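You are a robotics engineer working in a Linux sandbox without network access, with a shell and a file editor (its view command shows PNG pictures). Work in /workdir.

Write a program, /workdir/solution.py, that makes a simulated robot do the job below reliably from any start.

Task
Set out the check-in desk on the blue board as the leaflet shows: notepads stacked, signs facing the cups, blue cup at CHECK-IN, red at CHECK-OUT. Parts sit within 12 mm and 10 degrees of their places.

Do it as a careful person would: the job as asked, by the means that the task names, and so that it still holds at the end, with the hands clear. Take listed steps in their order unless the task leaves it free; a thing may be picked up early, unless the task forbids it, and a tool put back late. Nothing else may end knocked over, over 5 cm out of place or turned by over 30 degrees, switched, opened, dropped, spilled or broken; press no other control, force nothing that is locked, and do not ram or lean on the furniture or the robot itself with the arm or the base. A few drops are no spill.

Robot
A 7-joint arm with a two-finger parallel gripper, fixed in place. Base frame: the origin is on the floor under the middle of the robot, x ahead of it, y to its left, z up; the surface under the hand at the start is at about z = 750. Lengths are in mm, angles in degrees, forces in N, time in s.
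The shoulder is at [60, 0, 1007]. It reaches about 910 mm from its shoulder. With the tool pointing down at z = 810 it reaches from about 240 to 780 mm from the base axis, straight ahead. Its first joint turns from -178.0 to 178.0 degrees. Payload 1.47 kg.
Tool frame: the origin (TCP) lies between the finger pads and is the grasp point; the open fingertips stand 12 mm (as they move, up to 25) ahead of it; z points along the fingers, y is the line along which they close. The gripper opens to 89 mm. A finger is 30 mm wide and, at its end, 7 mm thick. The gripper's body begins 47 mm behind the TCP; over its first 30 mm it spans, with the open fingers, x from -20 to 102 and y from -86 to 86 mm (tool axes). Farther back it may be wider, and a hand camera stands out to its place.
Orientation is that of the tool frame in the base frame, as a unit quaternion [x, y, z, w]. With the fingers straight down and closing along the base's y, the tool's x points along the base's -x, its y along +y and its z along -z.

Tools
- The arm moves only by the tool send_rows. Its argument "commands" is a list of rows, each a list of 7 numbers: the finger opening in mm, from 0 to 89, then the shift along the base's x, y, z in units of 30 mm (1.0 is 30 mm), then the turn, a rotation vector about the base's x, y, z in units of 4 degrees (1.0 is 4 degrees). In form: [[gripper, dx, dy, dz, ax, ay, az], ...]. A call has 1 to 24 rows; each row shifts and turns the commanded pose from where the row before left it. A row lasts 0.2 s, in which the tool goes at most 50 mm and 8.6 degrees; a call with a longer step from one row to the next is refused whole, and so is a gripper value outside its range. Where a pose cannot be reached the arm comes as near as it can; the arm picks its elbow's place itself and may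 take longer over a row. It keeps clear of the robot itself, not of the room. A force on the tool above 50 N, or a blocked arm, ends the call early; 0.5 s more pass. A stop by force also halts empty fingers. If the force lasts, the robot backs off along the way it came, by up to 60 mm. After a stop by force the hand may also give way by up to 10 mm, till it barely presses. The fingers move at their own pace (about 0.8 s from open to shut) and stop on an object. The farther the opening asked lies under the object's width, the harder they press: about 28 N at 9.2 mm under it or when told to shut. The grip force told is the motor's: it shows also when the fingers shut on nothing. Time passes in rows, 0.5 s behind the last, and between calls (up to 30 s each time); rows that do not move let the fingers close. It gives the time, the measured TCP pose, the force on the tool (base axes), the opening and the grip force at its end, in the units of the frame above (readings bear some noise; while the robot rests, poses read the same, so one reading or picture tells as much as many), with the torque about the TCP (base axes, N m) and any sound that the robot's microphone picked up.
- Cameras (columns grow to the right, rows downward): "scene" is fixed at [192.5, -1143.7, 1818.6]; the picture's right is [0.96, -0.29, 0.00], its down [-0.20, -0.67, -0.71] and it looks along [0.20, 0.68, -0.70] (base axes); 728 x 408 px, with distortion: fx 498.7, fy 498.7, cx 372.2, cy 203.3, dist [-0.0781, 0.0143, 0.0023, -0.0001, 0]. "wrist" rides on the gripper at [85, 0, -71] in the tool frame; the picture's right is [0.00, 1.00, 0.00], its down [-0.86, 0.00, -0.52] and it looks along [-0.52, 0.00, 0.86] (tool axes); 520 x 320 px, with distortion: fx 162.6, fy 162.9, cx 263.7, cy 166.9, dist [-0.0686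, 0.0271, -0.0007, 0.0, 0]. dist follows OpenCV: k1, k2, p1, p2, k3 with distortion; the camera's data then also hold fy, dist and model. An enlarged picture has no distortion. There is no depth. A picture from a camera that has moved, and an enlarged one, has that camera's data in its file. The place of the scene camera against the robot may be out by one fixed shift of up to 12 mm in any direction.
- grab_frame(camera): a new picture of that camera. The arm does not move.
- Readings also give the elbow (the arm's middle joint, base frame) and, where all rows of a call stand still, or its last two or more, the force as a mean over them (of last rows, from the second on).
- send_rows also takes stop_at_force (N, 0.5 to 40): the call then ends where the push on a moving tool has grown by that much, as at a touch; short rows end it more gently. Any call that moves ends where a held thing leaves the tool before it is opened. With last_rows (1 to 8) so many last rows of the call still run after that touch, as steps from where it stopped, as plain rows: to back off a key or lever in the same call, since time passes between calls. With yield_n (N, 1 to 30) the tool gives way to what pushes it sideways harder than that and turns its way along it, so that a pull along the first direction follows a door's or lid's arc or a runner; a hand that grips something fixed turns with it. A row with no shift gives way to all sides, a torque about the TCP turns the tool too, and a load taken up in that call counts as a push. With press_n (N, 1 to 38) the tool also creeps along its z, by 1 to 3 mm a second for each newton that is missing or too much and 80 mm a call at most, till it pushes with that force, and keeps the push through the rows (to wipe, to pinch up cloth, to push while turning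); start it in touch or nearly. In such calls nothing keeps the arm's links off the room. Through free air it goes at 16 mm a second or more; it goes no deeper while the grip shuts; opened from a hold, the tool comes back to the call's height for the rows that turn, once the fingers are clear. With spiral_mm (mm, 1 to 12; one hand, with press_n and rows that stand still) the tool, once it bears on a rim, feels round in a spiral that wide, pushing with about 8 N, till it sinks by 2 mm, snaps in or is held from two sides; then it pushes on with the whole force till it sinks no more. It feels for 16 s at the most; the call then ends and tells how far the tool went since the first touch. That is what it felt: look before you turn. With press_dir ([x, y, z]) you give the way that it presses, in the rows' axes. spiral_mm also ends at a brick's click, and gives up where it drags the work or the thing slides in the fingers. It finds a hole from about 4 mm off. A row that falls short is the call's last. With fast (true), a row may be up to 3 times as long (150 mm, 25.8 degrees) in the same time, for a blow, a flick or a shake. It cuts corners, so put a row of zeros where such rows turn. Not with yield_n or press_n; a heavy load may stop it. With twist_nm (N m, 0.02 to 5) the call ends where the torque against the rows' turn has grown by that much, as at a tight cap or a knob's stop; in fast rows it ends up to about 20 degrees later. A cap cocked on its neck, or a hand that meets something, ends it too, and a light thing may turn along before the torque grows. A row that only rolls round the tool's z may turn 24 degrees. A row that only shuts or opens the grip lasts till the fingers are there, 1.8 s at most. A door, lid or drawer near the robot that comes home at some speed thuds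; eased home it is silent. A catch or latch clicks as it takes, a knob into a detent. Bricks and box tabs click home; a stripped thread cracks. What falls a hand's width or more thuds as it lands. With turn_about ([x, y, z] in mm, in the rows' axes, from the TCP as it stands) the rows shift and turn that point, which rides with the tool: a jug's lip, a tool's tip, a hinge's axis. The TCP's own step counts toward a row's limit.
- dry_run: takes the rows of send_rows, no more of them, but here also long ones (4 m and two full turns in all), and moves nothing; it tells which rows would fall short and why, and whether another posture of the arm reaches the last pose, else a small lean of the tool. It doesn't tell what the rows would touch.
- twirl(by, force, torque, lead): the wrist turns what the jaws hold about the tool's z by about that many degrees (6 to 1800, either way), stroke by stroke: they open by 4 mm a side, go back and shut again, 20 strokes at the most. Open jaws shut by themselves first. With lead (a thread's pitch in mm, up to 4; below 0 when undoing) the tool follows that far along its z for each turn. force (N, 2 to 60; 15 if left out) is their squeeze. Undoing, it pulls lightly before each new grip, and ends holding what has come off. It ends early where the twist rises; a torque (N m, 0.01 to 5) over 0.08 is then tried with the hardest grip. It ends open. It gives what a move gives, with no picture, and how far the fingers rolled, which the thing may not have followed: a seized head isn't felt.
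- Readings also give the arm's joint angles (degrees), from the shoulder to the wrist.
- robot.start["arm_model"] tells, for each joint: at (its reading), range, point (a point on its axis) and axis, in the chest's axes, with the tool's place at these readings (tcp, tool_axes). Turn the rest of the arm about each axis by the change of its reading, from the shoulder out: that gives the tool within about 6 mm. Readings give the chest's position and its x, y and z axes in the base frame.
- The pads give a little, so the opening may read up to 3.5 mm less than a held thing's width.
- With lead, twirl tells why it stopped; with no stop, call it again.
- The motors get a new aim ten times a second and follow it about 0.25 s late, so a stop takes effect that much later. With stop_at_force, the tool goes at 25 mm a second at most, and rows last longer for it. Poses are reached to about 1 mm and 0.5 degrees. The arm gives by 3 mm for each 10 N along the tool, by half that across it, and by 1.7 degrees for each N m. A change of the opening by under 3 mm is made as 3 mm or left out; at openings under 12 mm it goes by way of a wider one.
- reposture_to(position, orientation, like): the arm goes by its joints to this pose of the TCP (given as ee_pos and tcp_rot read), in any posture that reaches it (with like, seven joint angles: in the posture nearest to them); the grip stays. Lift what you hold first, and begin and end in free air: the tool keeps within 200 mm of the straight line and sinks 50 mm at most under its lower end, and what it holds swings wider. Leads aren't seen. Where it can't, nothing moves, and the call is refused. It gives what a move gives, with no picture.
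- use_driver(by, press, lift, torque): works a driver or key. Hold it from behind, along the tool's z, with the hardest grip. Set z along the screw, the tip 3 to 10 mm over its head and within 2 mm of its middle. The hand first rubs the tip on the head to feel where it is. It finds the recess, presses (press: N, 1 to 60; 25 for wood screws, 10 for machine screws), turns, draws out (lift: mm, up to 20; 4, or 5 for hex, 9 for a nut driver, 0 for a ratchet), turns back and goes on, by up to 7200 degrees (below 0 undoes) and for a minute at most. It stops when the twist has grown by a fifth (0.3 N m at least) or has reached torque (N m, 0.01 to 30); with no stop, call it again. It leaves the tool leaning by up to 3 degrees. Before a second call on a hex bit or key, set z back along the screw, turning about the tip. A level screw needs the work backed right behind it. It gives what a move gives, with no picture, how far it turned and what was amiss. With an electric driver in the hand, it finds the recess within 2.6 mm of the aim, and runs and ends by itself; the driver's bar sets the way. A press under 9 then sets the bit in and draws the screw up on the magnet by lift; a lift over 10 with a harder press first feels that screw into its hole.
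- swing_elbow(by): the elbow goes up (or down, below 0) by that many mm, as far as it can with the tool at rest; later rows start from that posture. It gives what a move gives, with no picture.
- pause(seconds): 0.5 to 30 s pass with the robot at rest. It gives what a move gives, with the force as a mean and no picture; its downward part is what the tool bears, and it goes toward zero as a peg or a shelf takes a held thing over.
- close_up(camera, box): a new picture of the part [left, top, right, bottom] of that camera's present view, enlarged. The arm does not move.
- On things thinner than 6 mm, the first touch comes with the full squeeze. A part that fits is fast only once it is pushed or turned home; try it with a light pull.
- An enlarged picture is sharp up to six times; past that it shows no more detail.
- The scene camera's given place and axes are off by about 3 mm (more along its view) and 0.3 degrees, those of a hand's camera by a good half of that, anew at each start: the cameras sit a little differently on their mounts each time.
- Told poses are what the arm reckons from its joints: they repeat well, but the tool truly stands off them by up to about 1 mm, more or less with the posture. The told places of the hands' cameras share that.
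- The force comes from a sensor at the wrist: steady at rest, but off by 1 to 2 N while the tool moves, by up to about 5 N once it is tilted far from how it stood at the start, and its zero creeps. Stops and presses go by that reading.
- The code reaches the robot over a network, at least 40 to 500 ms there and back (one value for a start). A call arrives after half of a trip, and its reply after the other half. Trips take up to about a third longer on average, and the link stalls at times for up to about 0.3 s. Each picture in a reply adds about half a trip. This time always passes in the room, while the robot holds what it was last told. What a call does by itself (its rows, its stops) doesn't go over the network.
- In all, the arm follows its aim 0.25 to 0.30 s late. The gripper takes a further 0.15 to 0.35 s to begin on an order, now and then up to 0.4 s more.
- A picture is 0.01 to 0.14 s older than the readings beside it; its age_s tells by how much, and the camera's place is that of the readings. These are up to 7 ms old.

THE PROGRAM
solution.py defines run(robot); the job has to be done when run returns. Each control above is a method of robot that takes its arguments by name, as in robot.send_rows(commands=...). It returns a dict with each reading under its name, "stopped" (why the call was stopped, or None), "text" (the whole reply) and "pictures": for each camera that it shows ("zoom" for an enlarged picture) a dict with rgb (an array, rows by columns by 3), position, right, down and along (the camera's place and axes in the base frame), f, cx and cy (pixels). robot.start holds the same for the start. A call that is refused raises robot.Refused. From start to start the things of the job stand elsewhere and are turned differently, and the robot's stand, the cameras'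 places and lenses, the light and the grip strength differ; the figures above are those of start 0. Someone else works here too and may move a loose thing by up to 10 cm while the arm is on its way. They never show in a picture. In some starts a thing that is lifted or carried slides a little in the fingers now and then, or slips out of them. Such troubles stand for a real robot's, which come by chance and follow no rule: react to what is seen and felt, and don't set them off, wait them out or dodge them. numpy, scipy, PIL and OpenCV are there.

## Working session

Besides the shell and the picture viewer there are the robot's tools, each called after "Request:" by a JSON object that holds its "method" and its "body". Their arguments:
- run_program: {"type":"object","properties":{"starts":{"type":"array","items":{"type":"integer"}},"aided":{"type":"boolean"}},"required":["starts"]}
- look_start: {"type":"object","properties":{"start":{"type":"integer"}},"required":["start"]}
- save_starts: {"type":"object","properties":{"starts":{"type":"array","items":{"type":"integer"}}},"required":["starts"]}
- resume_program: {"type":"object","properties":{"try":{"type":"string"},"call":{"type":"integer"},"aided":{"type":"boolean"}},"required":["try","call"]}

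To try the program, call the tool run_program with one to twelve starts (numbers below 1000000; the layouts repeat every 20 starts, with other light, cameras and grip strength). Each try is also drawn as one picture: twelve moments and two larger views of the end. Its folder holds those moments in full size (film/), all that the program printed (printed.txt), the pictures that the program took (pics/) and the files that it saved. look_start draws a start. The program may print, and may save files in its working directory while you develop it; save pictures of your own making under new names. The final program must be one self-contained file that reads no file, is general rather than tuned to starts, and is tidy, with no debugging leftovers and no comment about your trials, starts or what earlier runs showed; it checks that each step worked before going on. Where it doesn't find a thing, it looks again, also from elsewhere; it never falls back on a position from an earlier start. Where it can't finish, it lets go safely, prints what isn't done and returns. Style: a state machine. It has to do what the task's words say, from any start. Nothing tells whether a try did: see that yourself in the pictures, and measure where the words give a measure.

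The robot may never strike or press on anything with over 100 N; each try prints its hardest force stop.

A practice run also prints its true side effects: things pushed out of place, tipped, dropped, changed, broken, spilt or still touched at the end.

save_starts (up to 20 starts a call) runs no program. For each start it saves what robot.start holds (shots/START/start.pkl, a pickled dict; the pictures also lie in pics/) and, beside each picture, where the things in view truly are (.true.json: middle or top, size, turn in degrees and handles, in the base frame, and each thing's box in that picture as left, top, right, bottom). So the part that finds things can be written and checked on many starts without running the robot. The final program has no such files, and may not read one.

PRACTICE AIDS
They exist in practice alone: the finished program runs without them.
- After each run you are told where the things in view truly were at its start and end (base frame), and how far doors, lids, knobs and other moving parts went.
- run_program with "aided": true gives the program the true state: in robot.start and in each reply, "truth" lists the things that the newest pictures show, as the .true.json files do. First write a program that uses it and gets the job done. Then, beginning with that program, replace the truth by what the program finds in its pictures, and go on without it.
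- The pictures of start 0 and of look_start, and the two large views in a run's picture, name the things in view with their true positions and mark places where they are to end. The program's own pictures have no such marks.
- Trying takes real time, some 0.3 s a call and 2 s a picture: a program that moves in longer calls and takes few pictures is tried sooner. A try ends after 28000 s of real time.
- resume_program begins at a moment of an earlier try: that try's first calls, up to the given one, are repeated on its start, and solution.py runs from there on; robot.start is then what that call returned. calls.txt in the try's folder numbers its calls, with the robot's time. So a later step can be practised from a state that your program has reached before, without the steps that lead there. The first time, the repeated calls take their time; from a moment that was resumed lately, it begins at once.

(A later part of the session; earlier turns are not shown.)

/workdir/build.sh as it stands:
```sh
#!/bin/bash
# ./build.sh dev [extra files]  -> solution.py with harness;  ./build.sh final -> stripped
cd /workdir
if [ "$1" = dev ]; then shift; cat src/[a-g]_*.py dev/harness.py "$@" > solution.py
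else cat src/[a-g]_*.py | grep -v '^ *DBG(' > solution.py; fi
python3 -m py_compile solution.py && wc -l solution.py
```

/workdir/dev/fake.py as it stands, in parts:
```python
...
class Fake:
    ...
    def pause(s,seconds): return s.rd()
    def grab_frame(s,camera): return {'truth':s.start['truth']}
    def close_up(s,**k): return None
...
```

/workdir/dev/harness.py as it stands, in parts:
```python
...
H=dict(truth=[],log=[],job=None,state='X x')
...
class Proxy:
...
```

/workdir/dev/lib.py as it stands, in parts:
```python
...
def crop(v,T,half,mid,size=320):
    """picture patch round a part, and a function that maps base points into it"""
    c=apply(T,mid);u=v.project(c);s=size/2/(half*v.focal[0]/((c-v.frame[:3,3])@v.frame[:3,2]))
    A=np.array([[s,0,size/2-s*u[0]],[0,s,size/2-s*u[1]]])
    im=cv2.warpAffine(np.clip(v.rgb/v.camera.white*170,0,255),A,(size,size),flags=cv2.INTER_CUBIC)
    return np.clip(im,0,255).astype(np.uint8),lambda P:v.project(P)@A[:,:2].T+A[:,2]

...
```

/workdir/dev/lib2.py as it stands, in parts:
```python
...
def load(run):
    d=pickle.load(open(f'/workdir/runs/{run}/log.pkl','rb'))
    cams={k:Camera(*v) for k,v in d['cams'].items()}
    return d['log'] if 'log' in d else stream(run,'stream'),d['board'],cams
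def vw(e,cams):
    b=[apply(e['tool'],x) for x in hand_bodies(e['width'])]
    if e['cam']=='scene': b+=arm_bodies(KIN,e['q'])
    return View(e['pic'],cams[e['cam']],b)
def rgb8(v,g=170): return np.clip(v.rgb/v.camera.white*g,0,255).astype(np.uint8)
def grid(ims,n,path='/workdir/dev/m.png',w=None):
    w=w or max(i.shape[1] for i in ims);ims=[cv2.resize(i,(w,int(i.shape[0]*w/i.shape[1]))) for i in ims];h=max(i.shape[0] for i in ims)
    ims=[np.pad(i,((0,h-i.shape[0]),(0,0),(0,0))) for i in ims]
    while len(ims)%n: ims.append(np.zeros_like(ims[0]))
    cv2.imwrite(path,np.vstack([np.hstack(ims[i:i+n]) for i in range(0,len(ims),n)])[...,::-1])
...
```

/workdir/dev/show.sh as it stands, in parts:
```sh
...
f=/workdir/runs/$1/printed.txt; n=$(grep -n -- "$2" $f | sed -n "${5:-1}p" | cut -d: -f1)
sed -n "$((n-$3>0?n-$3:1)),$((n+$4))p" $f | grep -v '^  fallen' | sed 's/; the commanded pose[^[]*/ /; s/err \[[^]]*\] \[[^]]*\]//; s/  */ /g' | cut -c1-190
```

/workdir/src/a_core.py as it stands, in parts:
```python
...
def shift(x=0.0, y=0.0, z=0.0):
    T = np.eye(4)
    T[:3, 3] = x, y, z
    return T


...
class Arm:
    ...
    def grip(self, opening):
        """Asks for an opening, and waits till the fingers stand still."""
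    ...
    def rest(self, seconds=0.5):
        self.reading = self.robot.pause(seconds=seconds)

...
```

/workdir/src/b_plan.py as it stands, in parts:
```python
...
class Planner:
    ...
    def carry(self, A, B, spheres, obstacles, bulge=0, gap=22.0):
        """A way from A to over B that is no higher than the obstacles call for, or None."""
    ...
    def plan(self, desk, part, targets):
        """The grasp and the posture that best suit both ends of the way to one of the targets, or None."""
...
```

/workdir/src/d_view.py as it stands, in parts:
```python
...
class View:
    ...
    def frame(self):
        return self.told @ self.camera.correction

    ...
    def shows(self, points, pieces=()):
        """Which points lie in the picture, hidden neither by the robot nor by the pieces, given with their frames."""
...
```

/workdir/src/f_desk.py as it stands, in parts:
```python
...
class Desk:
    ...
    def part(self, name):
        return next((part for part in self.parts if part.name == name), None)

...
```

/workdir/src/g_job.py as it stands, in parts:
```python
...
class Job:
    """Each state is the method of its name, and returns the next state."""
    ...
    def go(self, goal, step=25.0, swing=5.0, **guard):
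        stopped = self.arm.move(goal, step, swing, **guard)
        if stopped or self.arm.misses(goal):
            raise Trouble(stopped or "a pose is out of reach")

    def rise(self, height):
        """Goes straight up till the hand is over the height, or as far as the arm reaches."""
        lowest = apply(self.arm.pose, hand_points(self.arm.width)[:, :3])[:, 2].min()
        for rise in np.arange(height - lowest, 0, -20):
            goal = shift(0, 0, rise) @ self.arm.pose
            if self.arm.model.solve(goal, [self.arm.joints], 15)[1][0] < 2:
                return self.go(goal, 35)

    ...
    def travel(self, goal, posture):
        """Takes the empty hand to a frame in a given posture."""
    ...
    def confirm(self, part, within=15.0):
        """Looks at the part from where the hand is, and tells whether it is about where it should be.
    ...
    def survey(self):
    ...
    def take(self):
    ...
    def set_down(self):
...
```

```bash
cd /workdir && sed -n 150,202p runs/023_start122/printed.txt | sed 's/; the commanded pose[^[]*/ /; s/  */ /g' | cut -c1-190; ls runs/023_start122/film; ls runs/023_start122/pics | wc -l
```

```text
STATE SET_DOWN lower notepad 255.4
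 at [439.4 -50.7 819. ] err [ 0.1 0.9 -0.3] [ 0. -0.4 -0.1] F [-0.1 0.2 -0.2] w 6.1 q [-70 15 32 166 128 72 -91]
 grip 26 -> 26.0 0.6 F [-0.1 -0.1 -0.7] [0.02, -0.03, 0.03] [439.5, -49.8, 818.7]
 at [442.6 -50.7 791. ] err [-0.9 -0.4 -0.1] [-0.3 -0.2 0.1] F [-0.2 0. -0.3] w 26.0 q [-62 4 39 161 133 44 -69]
 at [404.6 -50.7 803. ] err [1.1 0.4 0.2] [-0.2 0.1 0. ] F [ 0.3 0. -0.2] w 26.0 q [-62 -7 38 169 128 49 -62]
STATE PUSH lower notepad 267.5
 repo [405.3 14.3 828.4] err [ 0. -0.3 0.3] [-0.3 -0.1 -0.2] want [-44 -10 25 162 85 49 -44] q [-42 -11 24 162 86 49 -44] None
 repo [388.2 9.5 848.8] err [-0.1 -0.3 -0.5] [ 0. -0. 0.2] want [-26 -14 13 154 43 50 -26] q [-24 -14 11 154 42 49 -26] None
 repo [410.1 -50.1 895.5] err [-0.4 -0.5 0.3] [-0.1 -0.2 -0.1] want [ -8 -17 0 147 0 50 -8] q [ -8 -17 0 147 0 50 -8] None
 at [410.1 -50.1 895.5] err [ 0.1 0.8 -0.7] [-0.1 0.2 -0.2] F [-0.2 0.2 -0.3] w 26.0 q [ -8 -16 0 147 0 50 -8]
 grip 70 -> 69.5 0.1 F [ 0. 0.3 -0.2] [-0.04, 0.0, 0.01] [410.2, -49.3, 894.9]
 at [410.1 -50.1 820.5] err [-0.2 -0.7 -0. ] [0.5 0.1 0.4] F [-0.1 -0.2 -0.2] w 69.5 q [ -8 -7 0 152 1 35 -9]
 at [410.1 -50.1 795.5] err [ 0.6 -0.1 0.2] [-0.1 -0. -0.2] F [-0.1 0.1 -0.1] w 69.5 q [ -8 -2 0 152 0 30 -8]
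stopped: stopped in row 9: the force on the tool changed by as much as was asked [438.8, -49.9, 795.3] [-0.3 -0.1 0.1]
 at [430.2 -50. 795.4] err [ 0.2 -0.3 -0.1] [-0. 0.1 -0. ] F [-0.1 -0.1 -0.3] w 69.5 q [ -8 1 0 148 0 31 -7]
 at [430.2 -50. 895.4] err [-0.5 0.4 0.5] [-0. 0.1 -0. ] F [-0.1 -0.1 -0.3] w 69.5 q [ -8 -13 0 143 0 50 -7]
STATE VERIFY lower notepad 286.9
 confirm lower notepad [542.6 -51.4 781.1] 0.82 0.96 1.56 [1.9 0.1] VERIFY ERR [ 0.6 -0.4 1.1 0.1]
STATE CHOOSE lower notepad 286.9
STATE APPROACH upper notepad 286.9
 plan 56 56 (12.4, 7.2, 28, [0.79, -0.62, -0.0], [-93.0, 4.0, 3.0], [97.0, 40.0, -1.0, 102.0, -42.0, 98.0, 48.0], [542.0, -50.0, 786.0])
 grip 28 -> 27.5 0.1 F [-0.1 0. -0.4] [0.0, -0.01, 0.01] [429.6, -49.6, 895.7]
 repo [373.7 192.6 883.6] err [ 0.3 -0.8 -0.6] [-0.1 -0.2 -0.1] want [ 45 8 0 123 -22 78 17] q [ 43 8 2 123 -22 78 17] None
 repo [190.3 389.2 925.9] err [-0.2 -1.5 0. ] [ 0.2 -0.1 0.1] want [ 97 29 0 103 -43 107 41] q [ 96 29 2 103 -44 107 42] None
 at [190.3 389.2 825.9] err [0.3 1.5 0. ] [-0.1 0.1 -0.1] F [-0.1 -0.5 -0.3] w 27.5 q [ 94 41 2 102 -43 99 49]
 confirm upper notepad [330.2 387.8 790.8] 0.8 0.86 1.58 [2.3 0.2] APPROACH ERR [ 0.2 -2.2 0.8 -0.2]
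STATE TAKE upper notepad 305.2
 at [191.6 387. 826.1] err [-0.2 0.6 -0.4] [-0. 0.1 -0.2] F [-0.1 -0.4 -0.2] w 27.5 q [ 94 40 2 102 -43 99 49]
 at [241.7 388.5 801.3] err [-0.2 0.1 -0. ] [-0.1 0.1 0.1] F [ 0. -0.5 -0.3] w 27.5 q [ 91 43 0 103 -47 94 48]
 confirm upper notepad [330.1 387.8 790.9] 0.78 0.87 1.47 [0.2 0.1] TAKE ERR [ 0.1 -2.2 0.9 -0.2]
 at [241.6 388.5 801.4] err [-0.2 0.1 0. ] [-0.1 0.1 0.1] F [-0.1 -0.5 -0.3] w 27.5 q [ 91 43 0 103 -47 94 48]
 at [240.8 388.5 825. ] err [ 0.5 -0.2 0.7] [ 0.1 -0.1 -0. ] F [ 0.1 -0.3 -0.7] w 27.5 q [ 95 46 -3 101 -50 101 56]
 grip 0 -> 6.1 28.0 F [ 0. -0.3 -0.4] [-0.02, 0.03, 0.07] [241.2, 388.3, 825.3]
STATE CARRY upper notepad 319.6
 at [241.2 388.3 840.3] err [ 0.1 0.3 -0.1] [ 0. -0.4 0. ] F [-0.1 -0.4 -1.4] w 6.1 q [ 96 44 -3 101 -50 102 55]
 at [421.2 -46.6 850.1] err [-4.9 0.9 -0.1] [0.1 0.4 1.2] F [-10.2 2.3 3.4] w 6.7 q [ 59 4 -31 169 -113 75 76]
STATE SET_DOWN upper notepad 332.9
stopped: stopped in row 2: the force on the tool changed by as much as was asked [415.4, -46.7, 848.9] [-1.2 -0.3 -1.1]
 grip 26 -> 25.6 0.1 F [-0.5 0. -0.8] [-0.02, -0.03, 0.14] [416.5, -46.5, 849.8]
 at [424.7 -46.6 797.9] err [-0.9 0.4 0.1] [ 0.5 -0.4 -0.1] F [-1.6 0.1 -0.6] w 25.6 q [ 53 7 -34 162 -112 55 57]
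 at [386.7 -46.6 809.9] err [ 0.8 -0.3 -0.2] [ 0. 0.2 -0. ] F [-0.1 -0.2 -0.2] w 25.6 q [ 54 -3 -33 170 -109 60 53]
STATE PUSH upper notepad 343.9
 repo [ 352.6 -101. 854.6] err [-0.2 0.3 0.1] [-0.1 -0.1 0.2] want [ 23 -14 -16 157 -54 61 22] q [ 22 -14 -15 157 -54 60 22] None
 repo [394.1 -50.1 951.1] err [0.6 0.4 0.2] [ 0.1 -0.2 -0.3] want [ -9 -25 0 144 0 61 -9] q [ -8 -25 0 144 0 61 -8] None
 at [394.1 -50.1 901.1] err [-0.5 -0. 0.4] [0.2 0.3 0.3] F [-0.3 0. -0.2] w 25.6 q [ -8 -21 0 149 0 52 -9]
 grip 70 -> 69.9 0.0 F [-0.3 0.1 -0.1] [-0.02, -0.04, 0.01] [393.4, -50.5, 901.4]
 at [394.1 -50.1 826.1] err [-0. -0.1 -0. ] [ 0.3 -0. 0.3] F [-0.1 0.1 -0.2] w 69.9 q [ -8 -10 -1 154 0 36 -9]
 at [394.1 -50.1 801.1] err [-0.3 0.3 -0.1] [-0.2 -0. -0.2] F [-0.3 -0.1 -0.1] w 69.9 q [ -8 -6 0 156 0 30 -8]
 at [442.5 -50.1 801.1] err [-0.6 0.4 -0.2] [-0.2 -0. -0.2] F [-0.3 0. 0.1] w 69.9 q [ -7 2 0 146 0 32 -7]
 at [427.6 -49.8 801. ] err [-0.1 -0.5 -0.4] [ 0.2 -0. 0.1] F [-0.1 0.1 -0.2] w 69.9 q [ -8 0 0 149 0 31 -8]
 at [427.6 -49.8 901. ] err [0.4 0.6 0.1] [ 0.2 -0. 0.1] F [-0.2 0.1 -0.3] w 69.9 q [ -8 -14 0 143 0 51 -8]
STATE VERIFY upper notepad 363.1
 confirm upper notepad [551.2 -45. 785.5] 0.24 0.66 1.53 [10.9 2.1] VERIFY ERR [ 49.2 -23. 29.5 -13.1]
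00_0s.png
01_35s.png
02_95s.png
03_137s.png
04_192s.png
05_297s.png
06_411s.png
07_648s.png
08_759s.png
09_890s.png
10_1104s.png
11_1276s.png
544
```

```bash
cd /workdir/dev && cat > t41.py <<'E'
from lib2 import *
L,B,cams=load('023_start122')
es=[e for e in L if e['tag'] in('VERIFY lower notepad','TAKE upper notepad','VERIFY upper notepad')]
es+=[e for e in L if e['tag']=='SEARCH upper notepad'][3:5]
grid([rgb8(vw(e,cams)) for e in es],3,w=430)
E
python3 t41.py
```

```text
(no output)
```

View /workdir/dev/m.png

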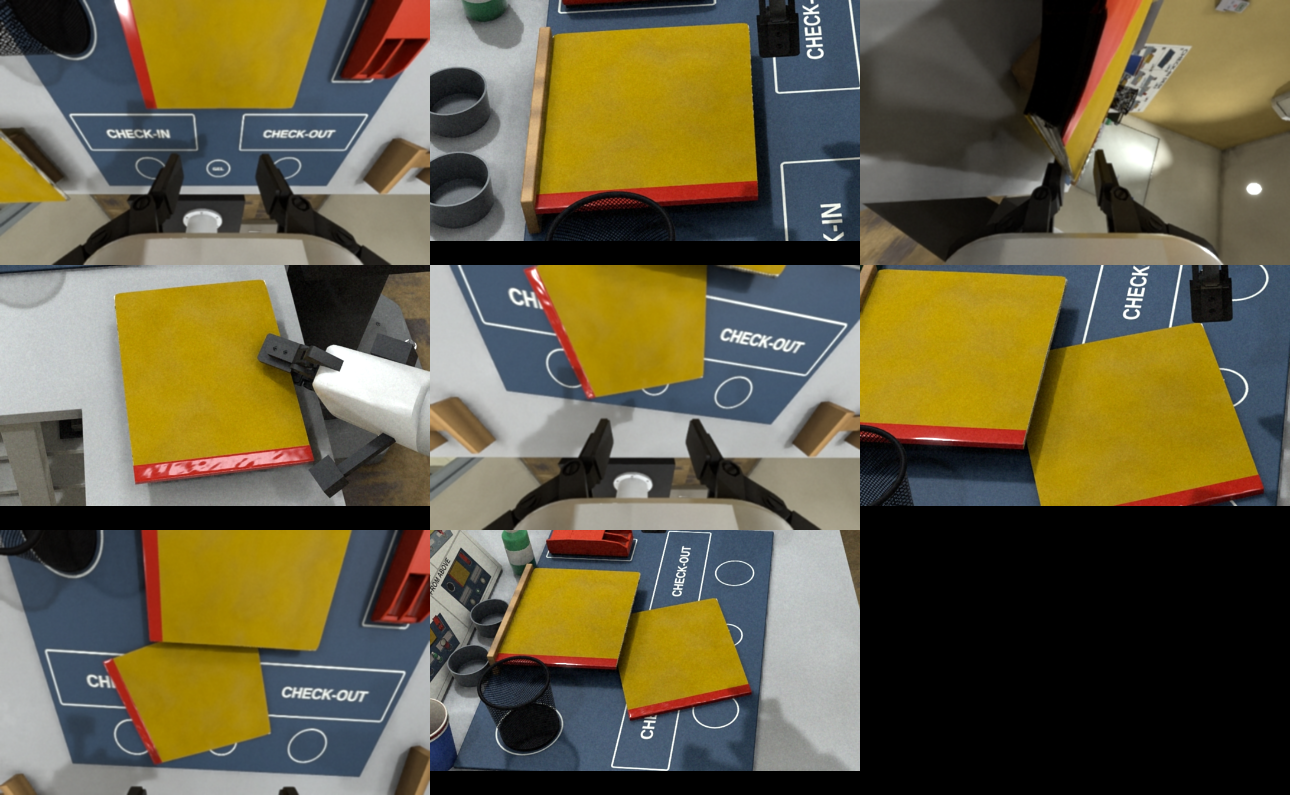

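```bash
cd /workdir/dev && cat > t41.py <<'E'
from lib2 import *
L,B,cams=load('023_start131')
es=[e for e in L if e['tag']=='SEARCH red cup'][:5];ims=[]
for e in es: ims.append(crop(vw(e,cams),shift(700,120,780),130,np.zeros(3),260)[0])
print([t for t in es[0]['truth'] if 'cup' in t['name']])
L,B,cams=load('023_start128')
es=[e for e in L if e['tag']=='SEARCH red cup'][:10];es=[e for e in es if vw(e,cams).shows(np.array([[178,-13,762.]]))[0]][:5]
for e in es: ims.append(crop(vw(e,cams),shift(178,-13,762),130,np.zeros(3),260)[0])
grid(ims,5)
E
python3 t41.py; cd ..; head -3 runs/023_start122/calls.txt | cut -c1-300; awk '$0 ~ / 3(1[5-9]|2[0-9]|3[0-5])\.[0-9]+ s/ || $0 ~ / 3(1[5-9]|2[0-9]|3[0-5]) s/' runs/023_start122/calls.txt | cut -c1-200; ls runs/023_start122
```

```text
[{'name': 'cup holder', 'centre': [749.0, 134.0, 765.0], 'size': [60.0, 60.0, 31.0], 'yaw': -95.0, 'tilt': 0, 'foot_top_z': [750.0, 781.0]}, {'name': 'blue paper cup', 'centre': [716.0, 210.0, 790.0], 'size': [68.0, 68.0, 80.0], 'yaw': -108.0, 'tilt': 0, 'foot_top_z': [750.0, 830.0]}, {'name': 'cup holder', 'centre': [304.0, -149.0, 771.0], 'size': [60.0, 60.0, 31.0], 'yaw': 174.0, 'tilt': 0, 'foot_top_z': [756.0, 787.0]}, {'name': 'red paper cup', 'centre': [684.0, 89.0, 776.0], 'size': [68.0, 68.0, 80.0], 'yaw': -164.0, 'tilt': 83, 'foot_top_z': [725.0, 827.0]}]
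1 1.8 s reposture_to
2 3.0 s send_rows
3 3.2 s close_up
191 315.1 s send_rows
192 317.1 s send_rows
193 318.3 s pause
194 319.6 s pause
195 321.1 s send_rows
196 327.9 s send_rows
197 331.7 s send_rows
198 332.9 s pause
199 334.1 s pause
200 335.3 s send_rows
calls.txt
desks.pkl
film
film.png
log.pkl
pics
printed.txt
solution.py
stream.pkl
```

View /workdir/dev/m.png

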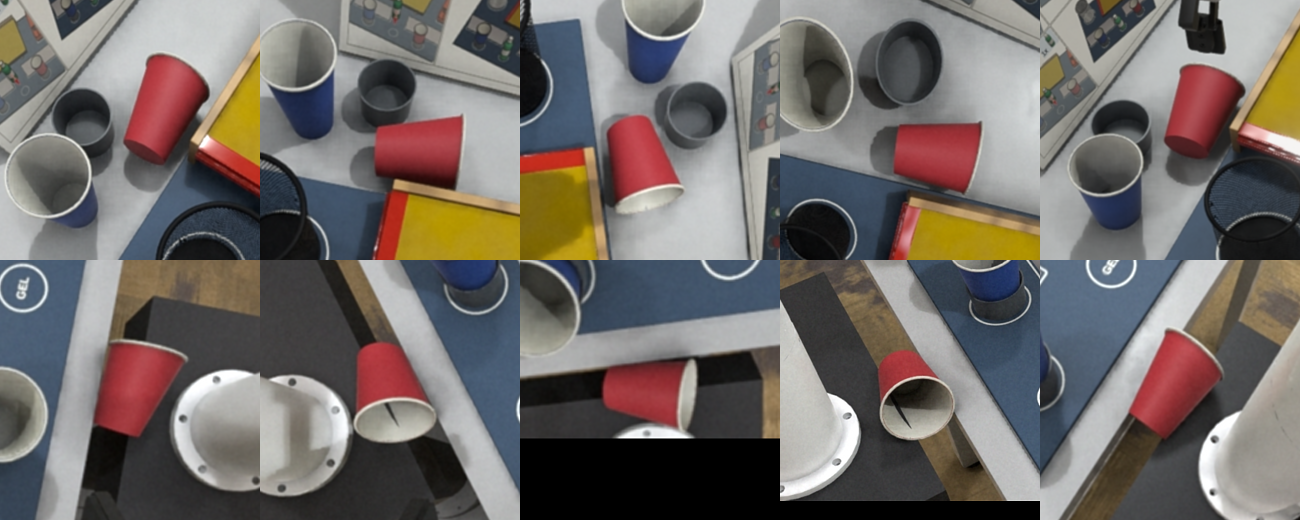

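```bash
cd /workdir && grep -H -E "DROPPED (red|blue) cup" runs/*/printed.txt | sed 's/runs.//; s/.printed.txt//; s/{.*//' | tr '\n' ';'; echo; grep -H -B3 "^carry: .*left the tool" runs/01[3-9]*/printed.txt runs/02*/printed.txt | grep -E "STATE CARRY|stopped: " | sed 's/runs.//; s/.printed.txt.//; s/stopped.*measured one//; s/STATE CARRY//' | awk '{ if ($0 ~ /\[/) print $2,$3,$4; else printf "%s ", $0}' | cut -c1-90
cat > dev/x3.py <<'E'

def run(robot):
    import os
    n=int(os.getcwd().split('start')[-1]) if 'start' in os.getcwd() else 0
    print('CWD',os.getcwd())
    job=H['job']=Job(Proxy(robot));job.survey();arm=job.arm;desk=job.desk
    y=desk.board[1,3];k=int(round(desk.part('hand gel').frame[0,3]))
    print('KEY',k)
    height,sq=min({714:(75,56),691:(95,56),705:(115,56),728:(140,56),710:(0,46)}.items(),key=lambda kv:abs(kv[0]-k))[1]
    def put(part,T,drop=0,sq=None):
        job.part=part;job.plan=job.planner.plan(desk,part,[T]);g=job.plan.grasp
        if sq: g.squeeze=sq;g.width=(30,80)
        arm.grip(g.opening);job.travel(part.frame@g.way_in[0],job.plan.posture);job.confirm(part);job.take();job.carry()
        if drop: job.go(shift(0,0,drop)@job.plan.goal@g.landing);arm.grip(89);arm.rest(3);job.rise(1000)
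        else: job.set_down()
    put(desk.blue,desk.board@shift(-40,150,0),0,None if height else sq)
    put(desk.red,desk.board@shift(-40,-100,0),height,sq)
    print('EXP',height,sq);print(' '*2600)
E
./build.sh dev dev/x3.py
```

```text
014_start62:DROPPED red cup [331.6, -187.6, 904.6] ;014_start65:DROPPED blue cup [505.5, 130.0, 862.8] ;014_start65:DROPPED red cup [324.4, 15.3, 957.4] ;014_start66:DROPPED blue cup [358.9, 14.2, 911.6] ;014_start69:DROPPED blue cup [655.5, 43.7, 902.6] ;019_start100:DROPPED blue cup [439.9, -26.0, 910.6] ;019_start101:DROPPED blue cup [624.3, 60.5, 903.1] ;019_start104:DROPPED blue cup [342.9, 23.3, 910.6] ;019_start105:DROPPED blue cup [359.9, 22.0, 910.5] ;019_start107:DROPPED blue cup [411.3, -19.2, 910.7] ;019_start107:DROPPED red cup [346.9, -113.1, 916.6] ;019_start108:DROPPED red cup [345.7, -64.1, 938.0] ;019_start111:DROPPED red cup [335.3, -72.2, 920.1] ;020_start112:DROPPED blue cup [636.3, -79.5, 902.7] ;020_start114:DROPPED blue cup [667.1, 136.0, 902.6] ;020_start117:DROPPED blue cup [648.5, 21.3, 903.1] ;023_start125:DROPPED blue cup [360.1, 20.7, 911.3] ;023_start127:DROPPED blue cup [590.8, -27.5, 902.9] ;023_start128:DROPPED red cup [341.6, -39.4, 953.2] ;023_start130:DROPPED blue cup [541.5, -50.5, 898.7] ;
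013_start55 CHECK-OUT sign 311.5 [393.3, -216.4, 826.6]
013_start55 red cup 476.7 [337.5, -116.4, 916.9]
013_start60 eraser 94.9 [532.2, 251.3, 857.3]
014_start65 CHECK-IN sign 1032.5 [379.7, -67.1, 877.1]
014_start65 red cup 1268.7 [305.5, 49.6, 877.4]
014_start65 red cup 1473.0 [305.1, 48.9, 866.5]
014_start69 pen pot 135.5 [546.9, -165.4, 898.1]
015_start70 pen pot 78.6 [547.5, -8.0, 897.7]
015_start70 blue cup 443.7 [723.1, 72.5, 838.8]
015_start77 eraser 112.9 [559.9, -299.7, 817.7]
015_start77 blue cup 513.3 [707.2, 80.2, 842.6]
018_start78 eraser 124.1 [545.8, -160.4, 817.5]
018_start80 hand gel 517.2 [309.6, -108.0, 865.2]
018_start86 CHECK-OUT sign 368.8 [393.1, -245.0, 828.3]
019_start109 eraser 113.8 [545.4, 192.3, 912.6]
019_start109 CHECK-OUT sign 904.1 [401.9, -324.5, 867.4]
019_start109 hand gel 1411.1 [274.9, -145.5, 865.8]
020_start115 hand gel 922.6 [630.1, -173.7, 895.2]
020_start116 eraser 128.0 [525.8, -254.4, 817.2]
020_start116 eraser 192.7 [497.2, -210.7, 820.8]
020_start116 red cup 1069.8 [301.8, 47.5, 910.2]
020_start116 CHECK-OUT sign 1246.0 [400.9, -251.4, 865.1]
020_start117 blue cup 897.0 [671.1, 43.5, 840.3]
020_start119 blue cup 1013.3 [734.5, 217.7, 848.9]
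023_start123 red cup 802.5 [306.3, 101.3, 878.6]
023_start131 eraser 175.0 [553.6, -176.6, 818.2]
023_start131 red cup 869.1 [655.6, 130.9, 937.8]
1979 solution.py
```

Request:
{"method": "run_program", "body": {"starts": [120,121,122,123,124], "aided": true}}

```text
start 120: the program ran to its end; ended at 123 s after 89 calls; force stops 0; side effects: none; picture: runs/024_start120/film.png
truly, at the start (base frame, mm): mesh pen pot middle [509.0, -446.0, 800.0], turned -98.0 degrees; whiteboard eraser middle [535.0, 257.0, 769.0], turned -2.0 degrees; yellow notepad middle [321.0, 317.0, 792.0], turned -95.0 degrees; yellow notepad middle [335.0, -530.0, 792.0], turned -93.0 degrees; hand gel middle [714.0, -262.0, 802.0], turned -98.0 degrees; check-in sign middle [737.0, -454.0, 770.0], turned -163.0 degrees; check-out sign middle [729.0, 240.0, 770.0], turned -4.0 degrees; cup holder middle [708.0, -15.0, 765.0], turned -86.0 degrees; blue paper cup middle [706.0, 123.0, 790.0], turned -89.0 degrees; cup holder middle [692.0, -160.0, 765.0], turned -92.0 degrees; red paper cup middle [706.0, 123.0, 798.0], turned -89.0 degrees; desk board middle [445.0, -100.0, 773.0], turned -90.0 degrees
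truly, at the end (base frame, mm): mesh pen pot middle [509.0, -446.0, 800.0], turned -98.0 degrees; whiteboard eraser middle [535.0, 257.0, 769.0], turned -2.0 degrees; yellow notepad middle [321.0, 317.0, 792.0], turned -95.0 degrees; yellow notepad middle [335.0, -530.0, 792.0], turned -93.0 degrees; hand gel middle [714.0, -262.0, 802.0], turned -98.0 degrees; check-out sign middle [729.0, 240.0, 770.0], turned -4.0 degrees; cup holder middle [708.0, -15.0, 765.0], turned -86.0 degrees; blue paper cup middle [405.0, 49.0, 796.0], turned -91.0 degrees; cup holder middle [692.0, -160.0, 765.0], turned -92.0 degrees; red paper cup middle [405.0, -202.0, 796.0], turned -121.0 degrees; desk board middle [445.0, -100.0, 773.0], turned -90.0 degrees; right notepad cover middle [335.0, -531.0, 795.0], turned to -0.0 degrees (shut 0.0, open 182.0)
truly, parts that move: left notepad cover turns from 0 (shut) to 182 (open) degrees: -0 at the start, -0 to -0 on the way, -0 at the end; right notepad cover turns from 0 (shut) to 182 (open) degrees: -0 at the start, -0 to -0 on the way, -0 at the end; check-out sign face turns from -55 (shut) to 60 (open) degrees: -0.9 at the start, -0.9 to -0.9 on the way, -0.9 at the end; check-in sign face turns from -55 (shut) to 60 (open) degrees: -0.9 at the start, -0.9 to -0.9 on the way, -0.9 at the end

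start 121: the program ran to its end; ended at 133 s after 88 calls; force stops 0; side effects: none; picture: runs/024_start121/film.png
truly, at the start (base frame, mm): mesh pen pot middle [538.0, -431.0, 800.0], turned -98.0 degrees; whiteboard eraser middle [530.0, 308.0, 769.0], turned -10.0 degrees; yellow notepad middle [330.0, 396.0, 792.0], turned -87.0 degrees; yellow notepad middle [335.0, -475.0, 792.0], turned -108.0 degrees; hand gel middle [691.0, -204.0, 802.0], turned -81.0 degrees; check-in sign middle [724.0, -413.0, 770.0], turned 178.0 degrees; check-out sign middle [725.0, 311.0, 770.0], turned 6.0 degrees; cup holder middle [721.0, 44.0, 765.0], turned -74.0 degrees; blue paper cup middle [723.0, 179.0, 790.0], turned -71.0 degrees; cup holder middle [714.0, -127.0, 765.0], turned -87.0 degrees; red paper cup middle [723.0, 179.0, 798.0], turned -71.0 degrees; desk board middle [445.0, -50.0, 773.0], turned -90.0 degrees; right notepad cover middle [334.0, -475.0, 795.0], turned to -0.0 degrees (shut 0.0, open 182.0)
truly, at the end (base frame, mm): mesh pen pot middle [538.0, -431.0, 800.0], turned -98.0 degrees; whiteboard eraser middle [530.0, 308.0, 769.0], turned -10.0 degrees; yellow notepad middle [330.0, 396.0, 792.0], turned -87.0 degrees; yellow notepad middle [335.0, -475.0, 792.0], turned -108.0 degrees; hand gel middle [691.0, -204.0, 802.0], turned -81.0 degrees; check-in sign middle [724.0, -413.0, 770.0], turned 178.0 degrees; check-out sign middle [725.0, 311.0, 770.0], turned 6.0 degrees; cup holder middle [721.0, 44.0, 765.0], turned -74.0 degrees; blue paper cup middle [406.0, 100.0, 796.0], turned -69.0 degrees; cup holder middle [714.0, -127.0, 765.0], turned -87.0 degrees; red paper cup middle [404.0, -151.0, 796.0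], turned -97.0 degrees; desk board middle [445.0, -50.0, 773.0], turned -90.0 degrees; right notepad cover middle [334.0, -475.0, 795.0], turned to -0.0 degrees (shut 0.0, open 182.0)
truly, parts that move: right notepad cover turns from 0 (shut) to 182 (open) degrees: -0 at the start, -0 to -0 on the way, -0 at the end; left notepad cover turns from 0 (shut) to 182 (open) degrees: -0 at the start, -0 to -0 on the way, -0 at the end; check-in sign face turns from -55 (shut) to 60 (open) degrees: -0.9 at the start, -0.9 to -0.9 on the way, -0.9 at the end; check-out sign face turns from -55 (shut) to 60 (open) degrees: -0.9 at the start, -0.9 to -0.9 on the way, -0.9 at the end

start 122: the program ran to its end; ended at 132 s after 83 calls; force stops 0; side effects: desk cup broken; picture: runs/024_start122/film.png
truly, at the start (base frame, mm): mesh pen pot middle [521.0, -404.0, 800.0], turned -85.0 degrees; whiteboard eraser middle [536.0, 337.0, 769.0], turned 5.0 degrees; yellow notepad middle [330.0, 390.0, 792.0], turned -88.0 degrees; yellow notepad middle [328.0, -465.0, 792.0], turned -85.0 degrees; hand gel middle [705.0, -239.0, 802.0], turned -97.0 degrees; check-in sign middle [731.0, -405.0, 770.0], turned 162.0 degrees; check-out sign middle [745.0, 287.0, 770.0], turned 11.0 degrees; cup holder middle [702.0, 11.0, 765.0], turned -79.0 degrees; blue paper cup middle [715.0, 164.0, 790.0], turned -93.0 degrees; cup holder middle [715.0, -94.0, 765.0], turned -82.0 degrees; red paper cup middle [715.0, 164.0, 798.0], turned -93.0 degrees; left notepad cover middle [330.0, 389.0, 795.0], turned to -0.0 degrees (shut 0.0, open 182.0); desk board middle [445.0, -50.0, 773.0], turned -90.0 degrees; check-out sign face middle [748.0, 269.0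, 793.0], turned to -0.9 degrees (shut -55.0, open 60.0); sign rest middle [745.0, 287.0, 760.0], turned -170.0 degrees
truly, at the end (base frame, mm): mesh pen pot middle [521.0, -404.0, 800.0], turned -85.0 degrees; whiteboard eraser middle [536.0, 337.0, 769.0], turned 5.0 degrees; yellow notepad middle [330.0, 390.0, 792.0], turned -88.0 degrees; yellow notepad middle [328.0, -465.0, 792.0], turned -85.0 degrees; hand gel middle [705.0, -239.0, 802.0], turned -97.0 degrees; check-in sign middle [731.0, -405.0, 770.0], turned 162.0 degrees; check-out sign middle [745.0, 287.0, 770.0], turned 11.0 degrees; cup holder middle [702.0, 11.0, 765.0], turned -79.0 degrees; blue paper cup middle [405.0, 100.0, 796.0], turned -89.0 degrees; cup holder middle [715.0, -94.0, 765.0], turned -82.0 degrees; red paper cup middle [405.0, -150.0, 796.0], turned -116.0 degrees; desk board middle [445.0, -50.0, 773.0], turned -90.0 degrees; right notepad cover middle [328.0, -466.0, 795.0], turned to -0.0 degrees (shut 0.0, open 182.0); notepad rest middle [328.0, -465.0, 770.0], turned -85.0 degrees
truly, parts that move: left notepad cover turns from 0 (shut) to 182 (open) degrees: -0 at the start, -0 to -0 on the way, -0 at the end; check-out sign face turns from -55 (shut) to 60 (open) degrees: -0.9 at the start, -0.9 to -0.9 on the way, -0.9 at the end; right notepad cover turns from 0 (shut) to 182 (open) degrees: -0 at the start, -0 to -0 on the way, -0 at the end; check-in sign face turns from -55 (shut) to 60 (open) degrees: -0.9 at the start, -0.9 to -0.9 on the way, -0.9 at the end

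start 123: the program ran to its end; ended at 133 s after 87 calls; force stops 0; side effects: none; picture: runs/024_start123/film.png
truly, at the start (base frame, mm): mesh pen pot middle [509.0, -384.0, 800.0], turned -88.0 degrees; whiteboard eraser middle [521.0, 324.0, 769.0], turned -7.0 degrees; yellow notepad middle [336.0, 364.0, 792.0], turned -85.0 degrees; yellow notepad middle [324.0, -467.0, 792.0], turned -97.0 degrees; hand gel middle [728.0, -230.0, 802.0], turned -75.0 degrees; check-in sign middle [696.0, -404.0, 770.0], turned 162.0 degrees; check-out sign middle [733.0, 300.0, 770.0], turned -5.0 degrees; cup holder middle [699.0, 29.0, 765.0], turned -83.0 degrees; blue paper cup middle [712.0, 171.0, 790.0], turned -68.0 degrees; cup holder middle [710.0, -124.0, 765.0], turned -103.0 degrees; red paper cup middle [712.0, 171.0, 798.0], turned -68.0 degrees; desk board middle [445.0, -50.0, 773.0], turned -90.0 degrees; right notepad cover middle [324.0, -468.0, 795.0], turned to -0.0 degrees (shut 0.0, open 182.0); check-in sign face middle [702.0, -387.0, 793.0], turned to -0.9 degrees (shut -55.0, open 60.0); notepad rest middle [324.0, -467.0, 770.0], turned -97.0 degrees; sign rest middle [696.0, -404.0, 760.0], turned -18.0 degrees
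truly, at the end (base frame, mm): mesh pen pot middle [509.0, -384.0, 800.0], turned -88.0 degrees; whiteboard eraser middle [521.0, 324.0, 769.0], turned -7.0 degrees; yellow notepad middle [336.0, 364.0, 792.0], turned -85.0 degrees; yellow notepad middle [324.0, -467.0, 792.0], turned -97.0 degrees; hand gel middle [728.0, -230.0, 802.0], turned -75.0 degrees; check-in sign middle [696.0, -404.0, 770.0], turned 162.0 degrees; check-out sign middle [733.0, 300.0, 770.0], turned -5.0 degrees; cup holder middle [699.0, 29.0, 765.0], turned -83.0 degrees; blue paper cup middle [406.0, 100.0, 796.0], turned -63.0 degrees; cup holder middle [710.0, -124.0, 765.0], turned -103.0 degrees; red paper cup middle [404.0, -150.0, 796.0], turned -97.0 degrees; desk board middle [445.0, -50.0, 773.0], turned -90.0 degrees; right notepad cover middle [324.0, -468.0, 795.0], turned to -0.0 degrees (shut 0.0, open 182.0); notepad rest middle [324.0, -467.0, 770.0], turned -97.0 degrees; check-in sign face middle [702.0, -387.0, 793.0], turned to -0.9 degrees (shut -55.0, open 60.0)
truly, parts that move: right notepad cover turns from 0 (shut) to 182 (open) degrees: -0 at the start, -0 to -0 on the way, -0 at the end; check-in sign face turns from -55 (shut) to 60 (open) degrees: -0.9 at the start, -0.9 to -0.9 on the way, -0.9 at the end; left notepad cover turns from 0 (shut) to 182 (open) degrees: -0 at the start, -0 to -0 on the way, -0 at the end; check-out sign face turns from -55 (shut) to 60 (open) degrees: -0.9 at the start, -0.9 to -0.9 on the way, -0.9 at the end

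start 124: the program ran to its end; ended at 125 s after 84 calls; force stops 0; side effects: none; picture: runs/024_start124/film.png
truly, at the start (base frame, mm): mesh pen pot middle [500.0, -442.0, 800.0], turned -91.0 degrees; whiteboard eraser middle [534.0, 281.0, 769.0], turned -9.0 degrees; yellow notepad middle [321.0, 322.0, 792.0], turned -80.0 degrees; yellow notepad middle [334.0, -516.0, 792.0], turned -85.0 degrees; hand gel middle [710.0, -273.0, 802.0], turned -77.0 degrees; check-in sign middle [710.0, -464.0, 770.0], turned -165.0 degrees; check-out sign middle [743.0, 235.0, 770.0], turned -2.0 degrees; cup holder middle [715.0, -4.0, 765.0], turned -126.0 degrees; blue paper cup middle [719.0, 101.0, 790.0], turned -81.0 degrees; cup holder middle [743.0, -175.0, 765.0], turned -99.0 degrees; red paper cup middle [719.0, 101.0, 798.0], turned -81.0 degrees; left notepad cover middle [321.0, 321.0, 795.0], turned to -0.0 degrees (shut 0.0, open 182.0); desk board middle [445.0, -100.0, 773.0], turned -90.0 degrees; notepad rest middle [321.0, 322.0, 770.0], turned -80.0 degrees; check-out sign face middle [743.0, 217.0, 793.0], turned to -0.9 degrees (shut -55.0, open 60.0); sign rest middle [743.0, 235.0, 760.0], turned 177.0 degrees
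truly, at the end (base frame, mm): mesh pen pot middle [500.0, -442.0, 800.0], turned -91.0 degrees; whiteboard eraser middle [534.0, 281.0, 769.0], turned -9.0 degrees; yellow notepad middle [321.0, 322.0, 792.0], turned -80.0 degrees; yellow notepad middle [334.0, -516.0, 792.0], turned -85.0 degrees; hand gel middle [710.0, -273.0, 802.0], turned -77.0 degrees; check-in sign middle [710.0, -464.0, 770.0], turned -165.0 degrees; check-out sign middle [743.0, 235.0, 770.0], turned -2.0 degrees; cup holder middle [715.0, -4.0, 765.0], turned -126.0 degrees; blue paper cup middle [403.0, 51.0, 796.0], turned -84.0 degrees; cup holder middle [743.0, -175.0, 765.0], turned -99.0 degrees; red paper cup middle [404.0, -200.0, 796.0], turned -124.0 degrees; desk board middle [445.0, -100.0, 773.0], turned -90.0 degrees; right notepad cover middle [334.0, -517.0, 795.0], turned to -0.0 degrees (shut 0.0, open 182.0); check-in sign face middle [705.0, -446.0, 793.0], turned to -0.9 degrees (shut -55.0, open 60.0); sign rest middle [710.0, -464.0, 760.0], turned 15.0 degrees
truly, parts that move: left notepad cover turns from 0 (shut) to 182 (open) degrees: -0 at the start, -0 to -0 on the way, -0 at the end; check-out sign face turns from -55 (shut) to 60 (open) degrees: -0.9 at the start, -0.9 to -0.9 on the way, -0.9 at the end; right notepad cover turns from 0 (shut) to 182 (open) degrees: -0 at the start, -0 to -0 on the way, -0 at the end; check-in sign face turns from -55 (shut) to 60 (open) degrees: -0.9 at the start, -0.9 to -0.9 on the way, -0.9 at the end
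```

```bash
cd /workdir && for d in runs/024_*; do echo $d $(grep -h -E "EXP|grip (46|56|57)|Error" $d/printed.txt | cut -c1-30); done
```

```text
runs/024_start120 grip 57 -> 58.8 6.0 F [-0.5 grip 56 -> 57.0 1.7 F [-0.3 EXP 75 56
runs/024_start121 grip 57 -> 59.5 5.1 F [0. 0 grip 56 -> 58.5 3.6 F [0.1 0 EXP 95 56
runs/024_start122 grip 57 -> 58.8 6.5 F [-0.6 grip 56 -> 56.5 1.7 F [-0.3 EXP 115 56
runs/024_start123 grip 57 -> 59.2 5.5 F [ 0. grip 56 -> 57.1 3.3 F [ 0.1 EXP 140 56
runs/024_start124 grip 46 -> 52.4 15.8 F [-0.2 grip 46 -> 49.9 9.1 F [-0.1 EXP 0 46
```

```bash
cd /workdir
cat > dev/x4.py <<'E'

def run(robot):
    def show(tag):
        for cam in('scene','wrist'):
            o=robot.grab_frame(camera=cam)
            print(tag,cam,o['ee_pos'],o['tcp_rot'],o['width'],o['contact_force'],o['wrist_torque'],[(t['name'][:8],t['centre'],t['yaw'],t['tilt'],t['foot_top_z']) for t in o['truth'] if t['name'] in('yellow notepad','desk board')])
        robot.close_up(camera='scene',box=[200,60,480,220])
    show('now');robot.pause(seconds=3);show('later')
E
cp dev/x4.py solution.py
```

```text
(no output)
```

Request:
{"method": "resume_program", "body": {"try": "023_start122", "call": 196, "aided": true}}

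```text
start 122: the program crashed; ended at 328 s after 1 calls; force stops 0; side effects: notepad is still touched; notepad cover is still touched; picture: runs/025_start122/film.png
truly, at the start (base frame, mm): mesh pen pot middle [521.0, -404.0, 800.0], turned -85.0 degrees; whiteboard eraser middle [536.0, 337.0, 769.0], turned 5.0 degrees; yellow notepad middle [330.0, 390.0, 792.0], turned -88.0 degrees; yellow notepad middle [328.0, -465.0, 792.0], turned -85.0 degrees; hand gel middle [705.0, -239.0, 802.0], turned -97.0 degrees; check-in sign middle [731.0, -405.0, 770.0], turned 162.0 degrees; check-out sign middle [745.0, 287.0, 770.0], turned 11.0 degrees; cup holder middle [702.0, 11.0, 765.0], turned -79.0 degrees; blue paper cup middle [715.0, 164.0, 790.0], turned -93.0 degrees; cup holder middle [715.0, -94.0, 765.0], turned -82.0 degrees; red paper cup middle [715.0, 164.0, 798.0], turned -93.0 degrees; left notepad cover middle [330.0, 389.0, 795.0], turned to -0.0 degrees (shut 0.0, open 182.0); desk board middle [445.0, -50.0, 773.0], turned -90.0 degrees; check-out sign face middle [748.0, 269.0, 793.0], turned to -0.9 degrees (shut -55.0, open 60.0); sign rest middle [745.0, 287.0, 760.0], turned -170.0 degrees
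truly, at the end (base frame, mm): mesh pen pot middle [560.0, 150.0, 806.0], turned -33.0 degrees; whiteboard eraser middle [561.0, -250.0, 775.0], turned 0.0 degrees; yellow notepad middle [387.0, 56.0, 802.0], turned -86.0 degrees; yellow notepad middle [542.0, -51.0, 782.0], turned -90.0 degrees; hand gel middle [705.0, -239.0, 802.0], turned -97.0 degrees; check-in sign middle [731.0, -405.0, 770.0], turned 162.0 degrees; check-out sign middle [745.0, 287.0, 770.0], turned 11.0 degrees; cup holder middle [702.0, 11.0, 765.0], turned -79.0 degrees; blue paper cup middle [715.0, 164.0, 790.0], turned -93.0 degrees; cup holder middle [715.0, -94.0, 765.0], turned -82.0 degrees; red paper cup middle [715.0, 164.0, 798.0], turned -93.0 degrees; left notepad cover middle [388.0, 55.0, 804.0], turned to -0.0 degrees (shut 0.0, open 182.0); desk board middle [445.0, -50.0, 773.0], turned -90.0 degrees; right notepad cover middle [542.0, -52.0, 785.0], turned to -0.0 degrees (shut 0.0, open 182.0); notepad rest middle [330.0, 390.0, 770.0], turned -88.0 degrees
truly, parts that move: left notepad cover turns from 0 (shut) to 182 (open) degrees: -0 at the start, -0 to -0 on the way, -0 at the end; check-out sign face turns from -55 (shut) to 60 (open) degrees: -0.9 at the start, -0.9 to -0.9 on the way, -0.9 at the end; right notepad cover turns from 0 (shut) to 182 (open) degrees: -0 at the start, -0 to -0 on the way, -0 at the end; check-in sign face turns from -55 (shut) to 60 (open) degrees: -0.9 at the start, -0.9 to -0.9 on the way, -0.9 at the end
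Traceback (most recent call last):
  File "solution.py", line 8, in run
    show('now');robot.pause(seconds=3);show('later')
    ~~~~^^^^^^^
  File "solution.py", line 6, in show
    print(tag,cam,o['ee_pos'],o['tcp_rot'],o['width'],o['contact_force'],o['wrist_torque'],[(t['name'][:8],t['centre'],t['yaw'],t['tilt'],t['foot_top_z']) for t in o['truth'] if t['name'] in('yellow notepad','desk board')])
                  ~^^^^^^^^^^
KeyError: 'ee_pos'
```

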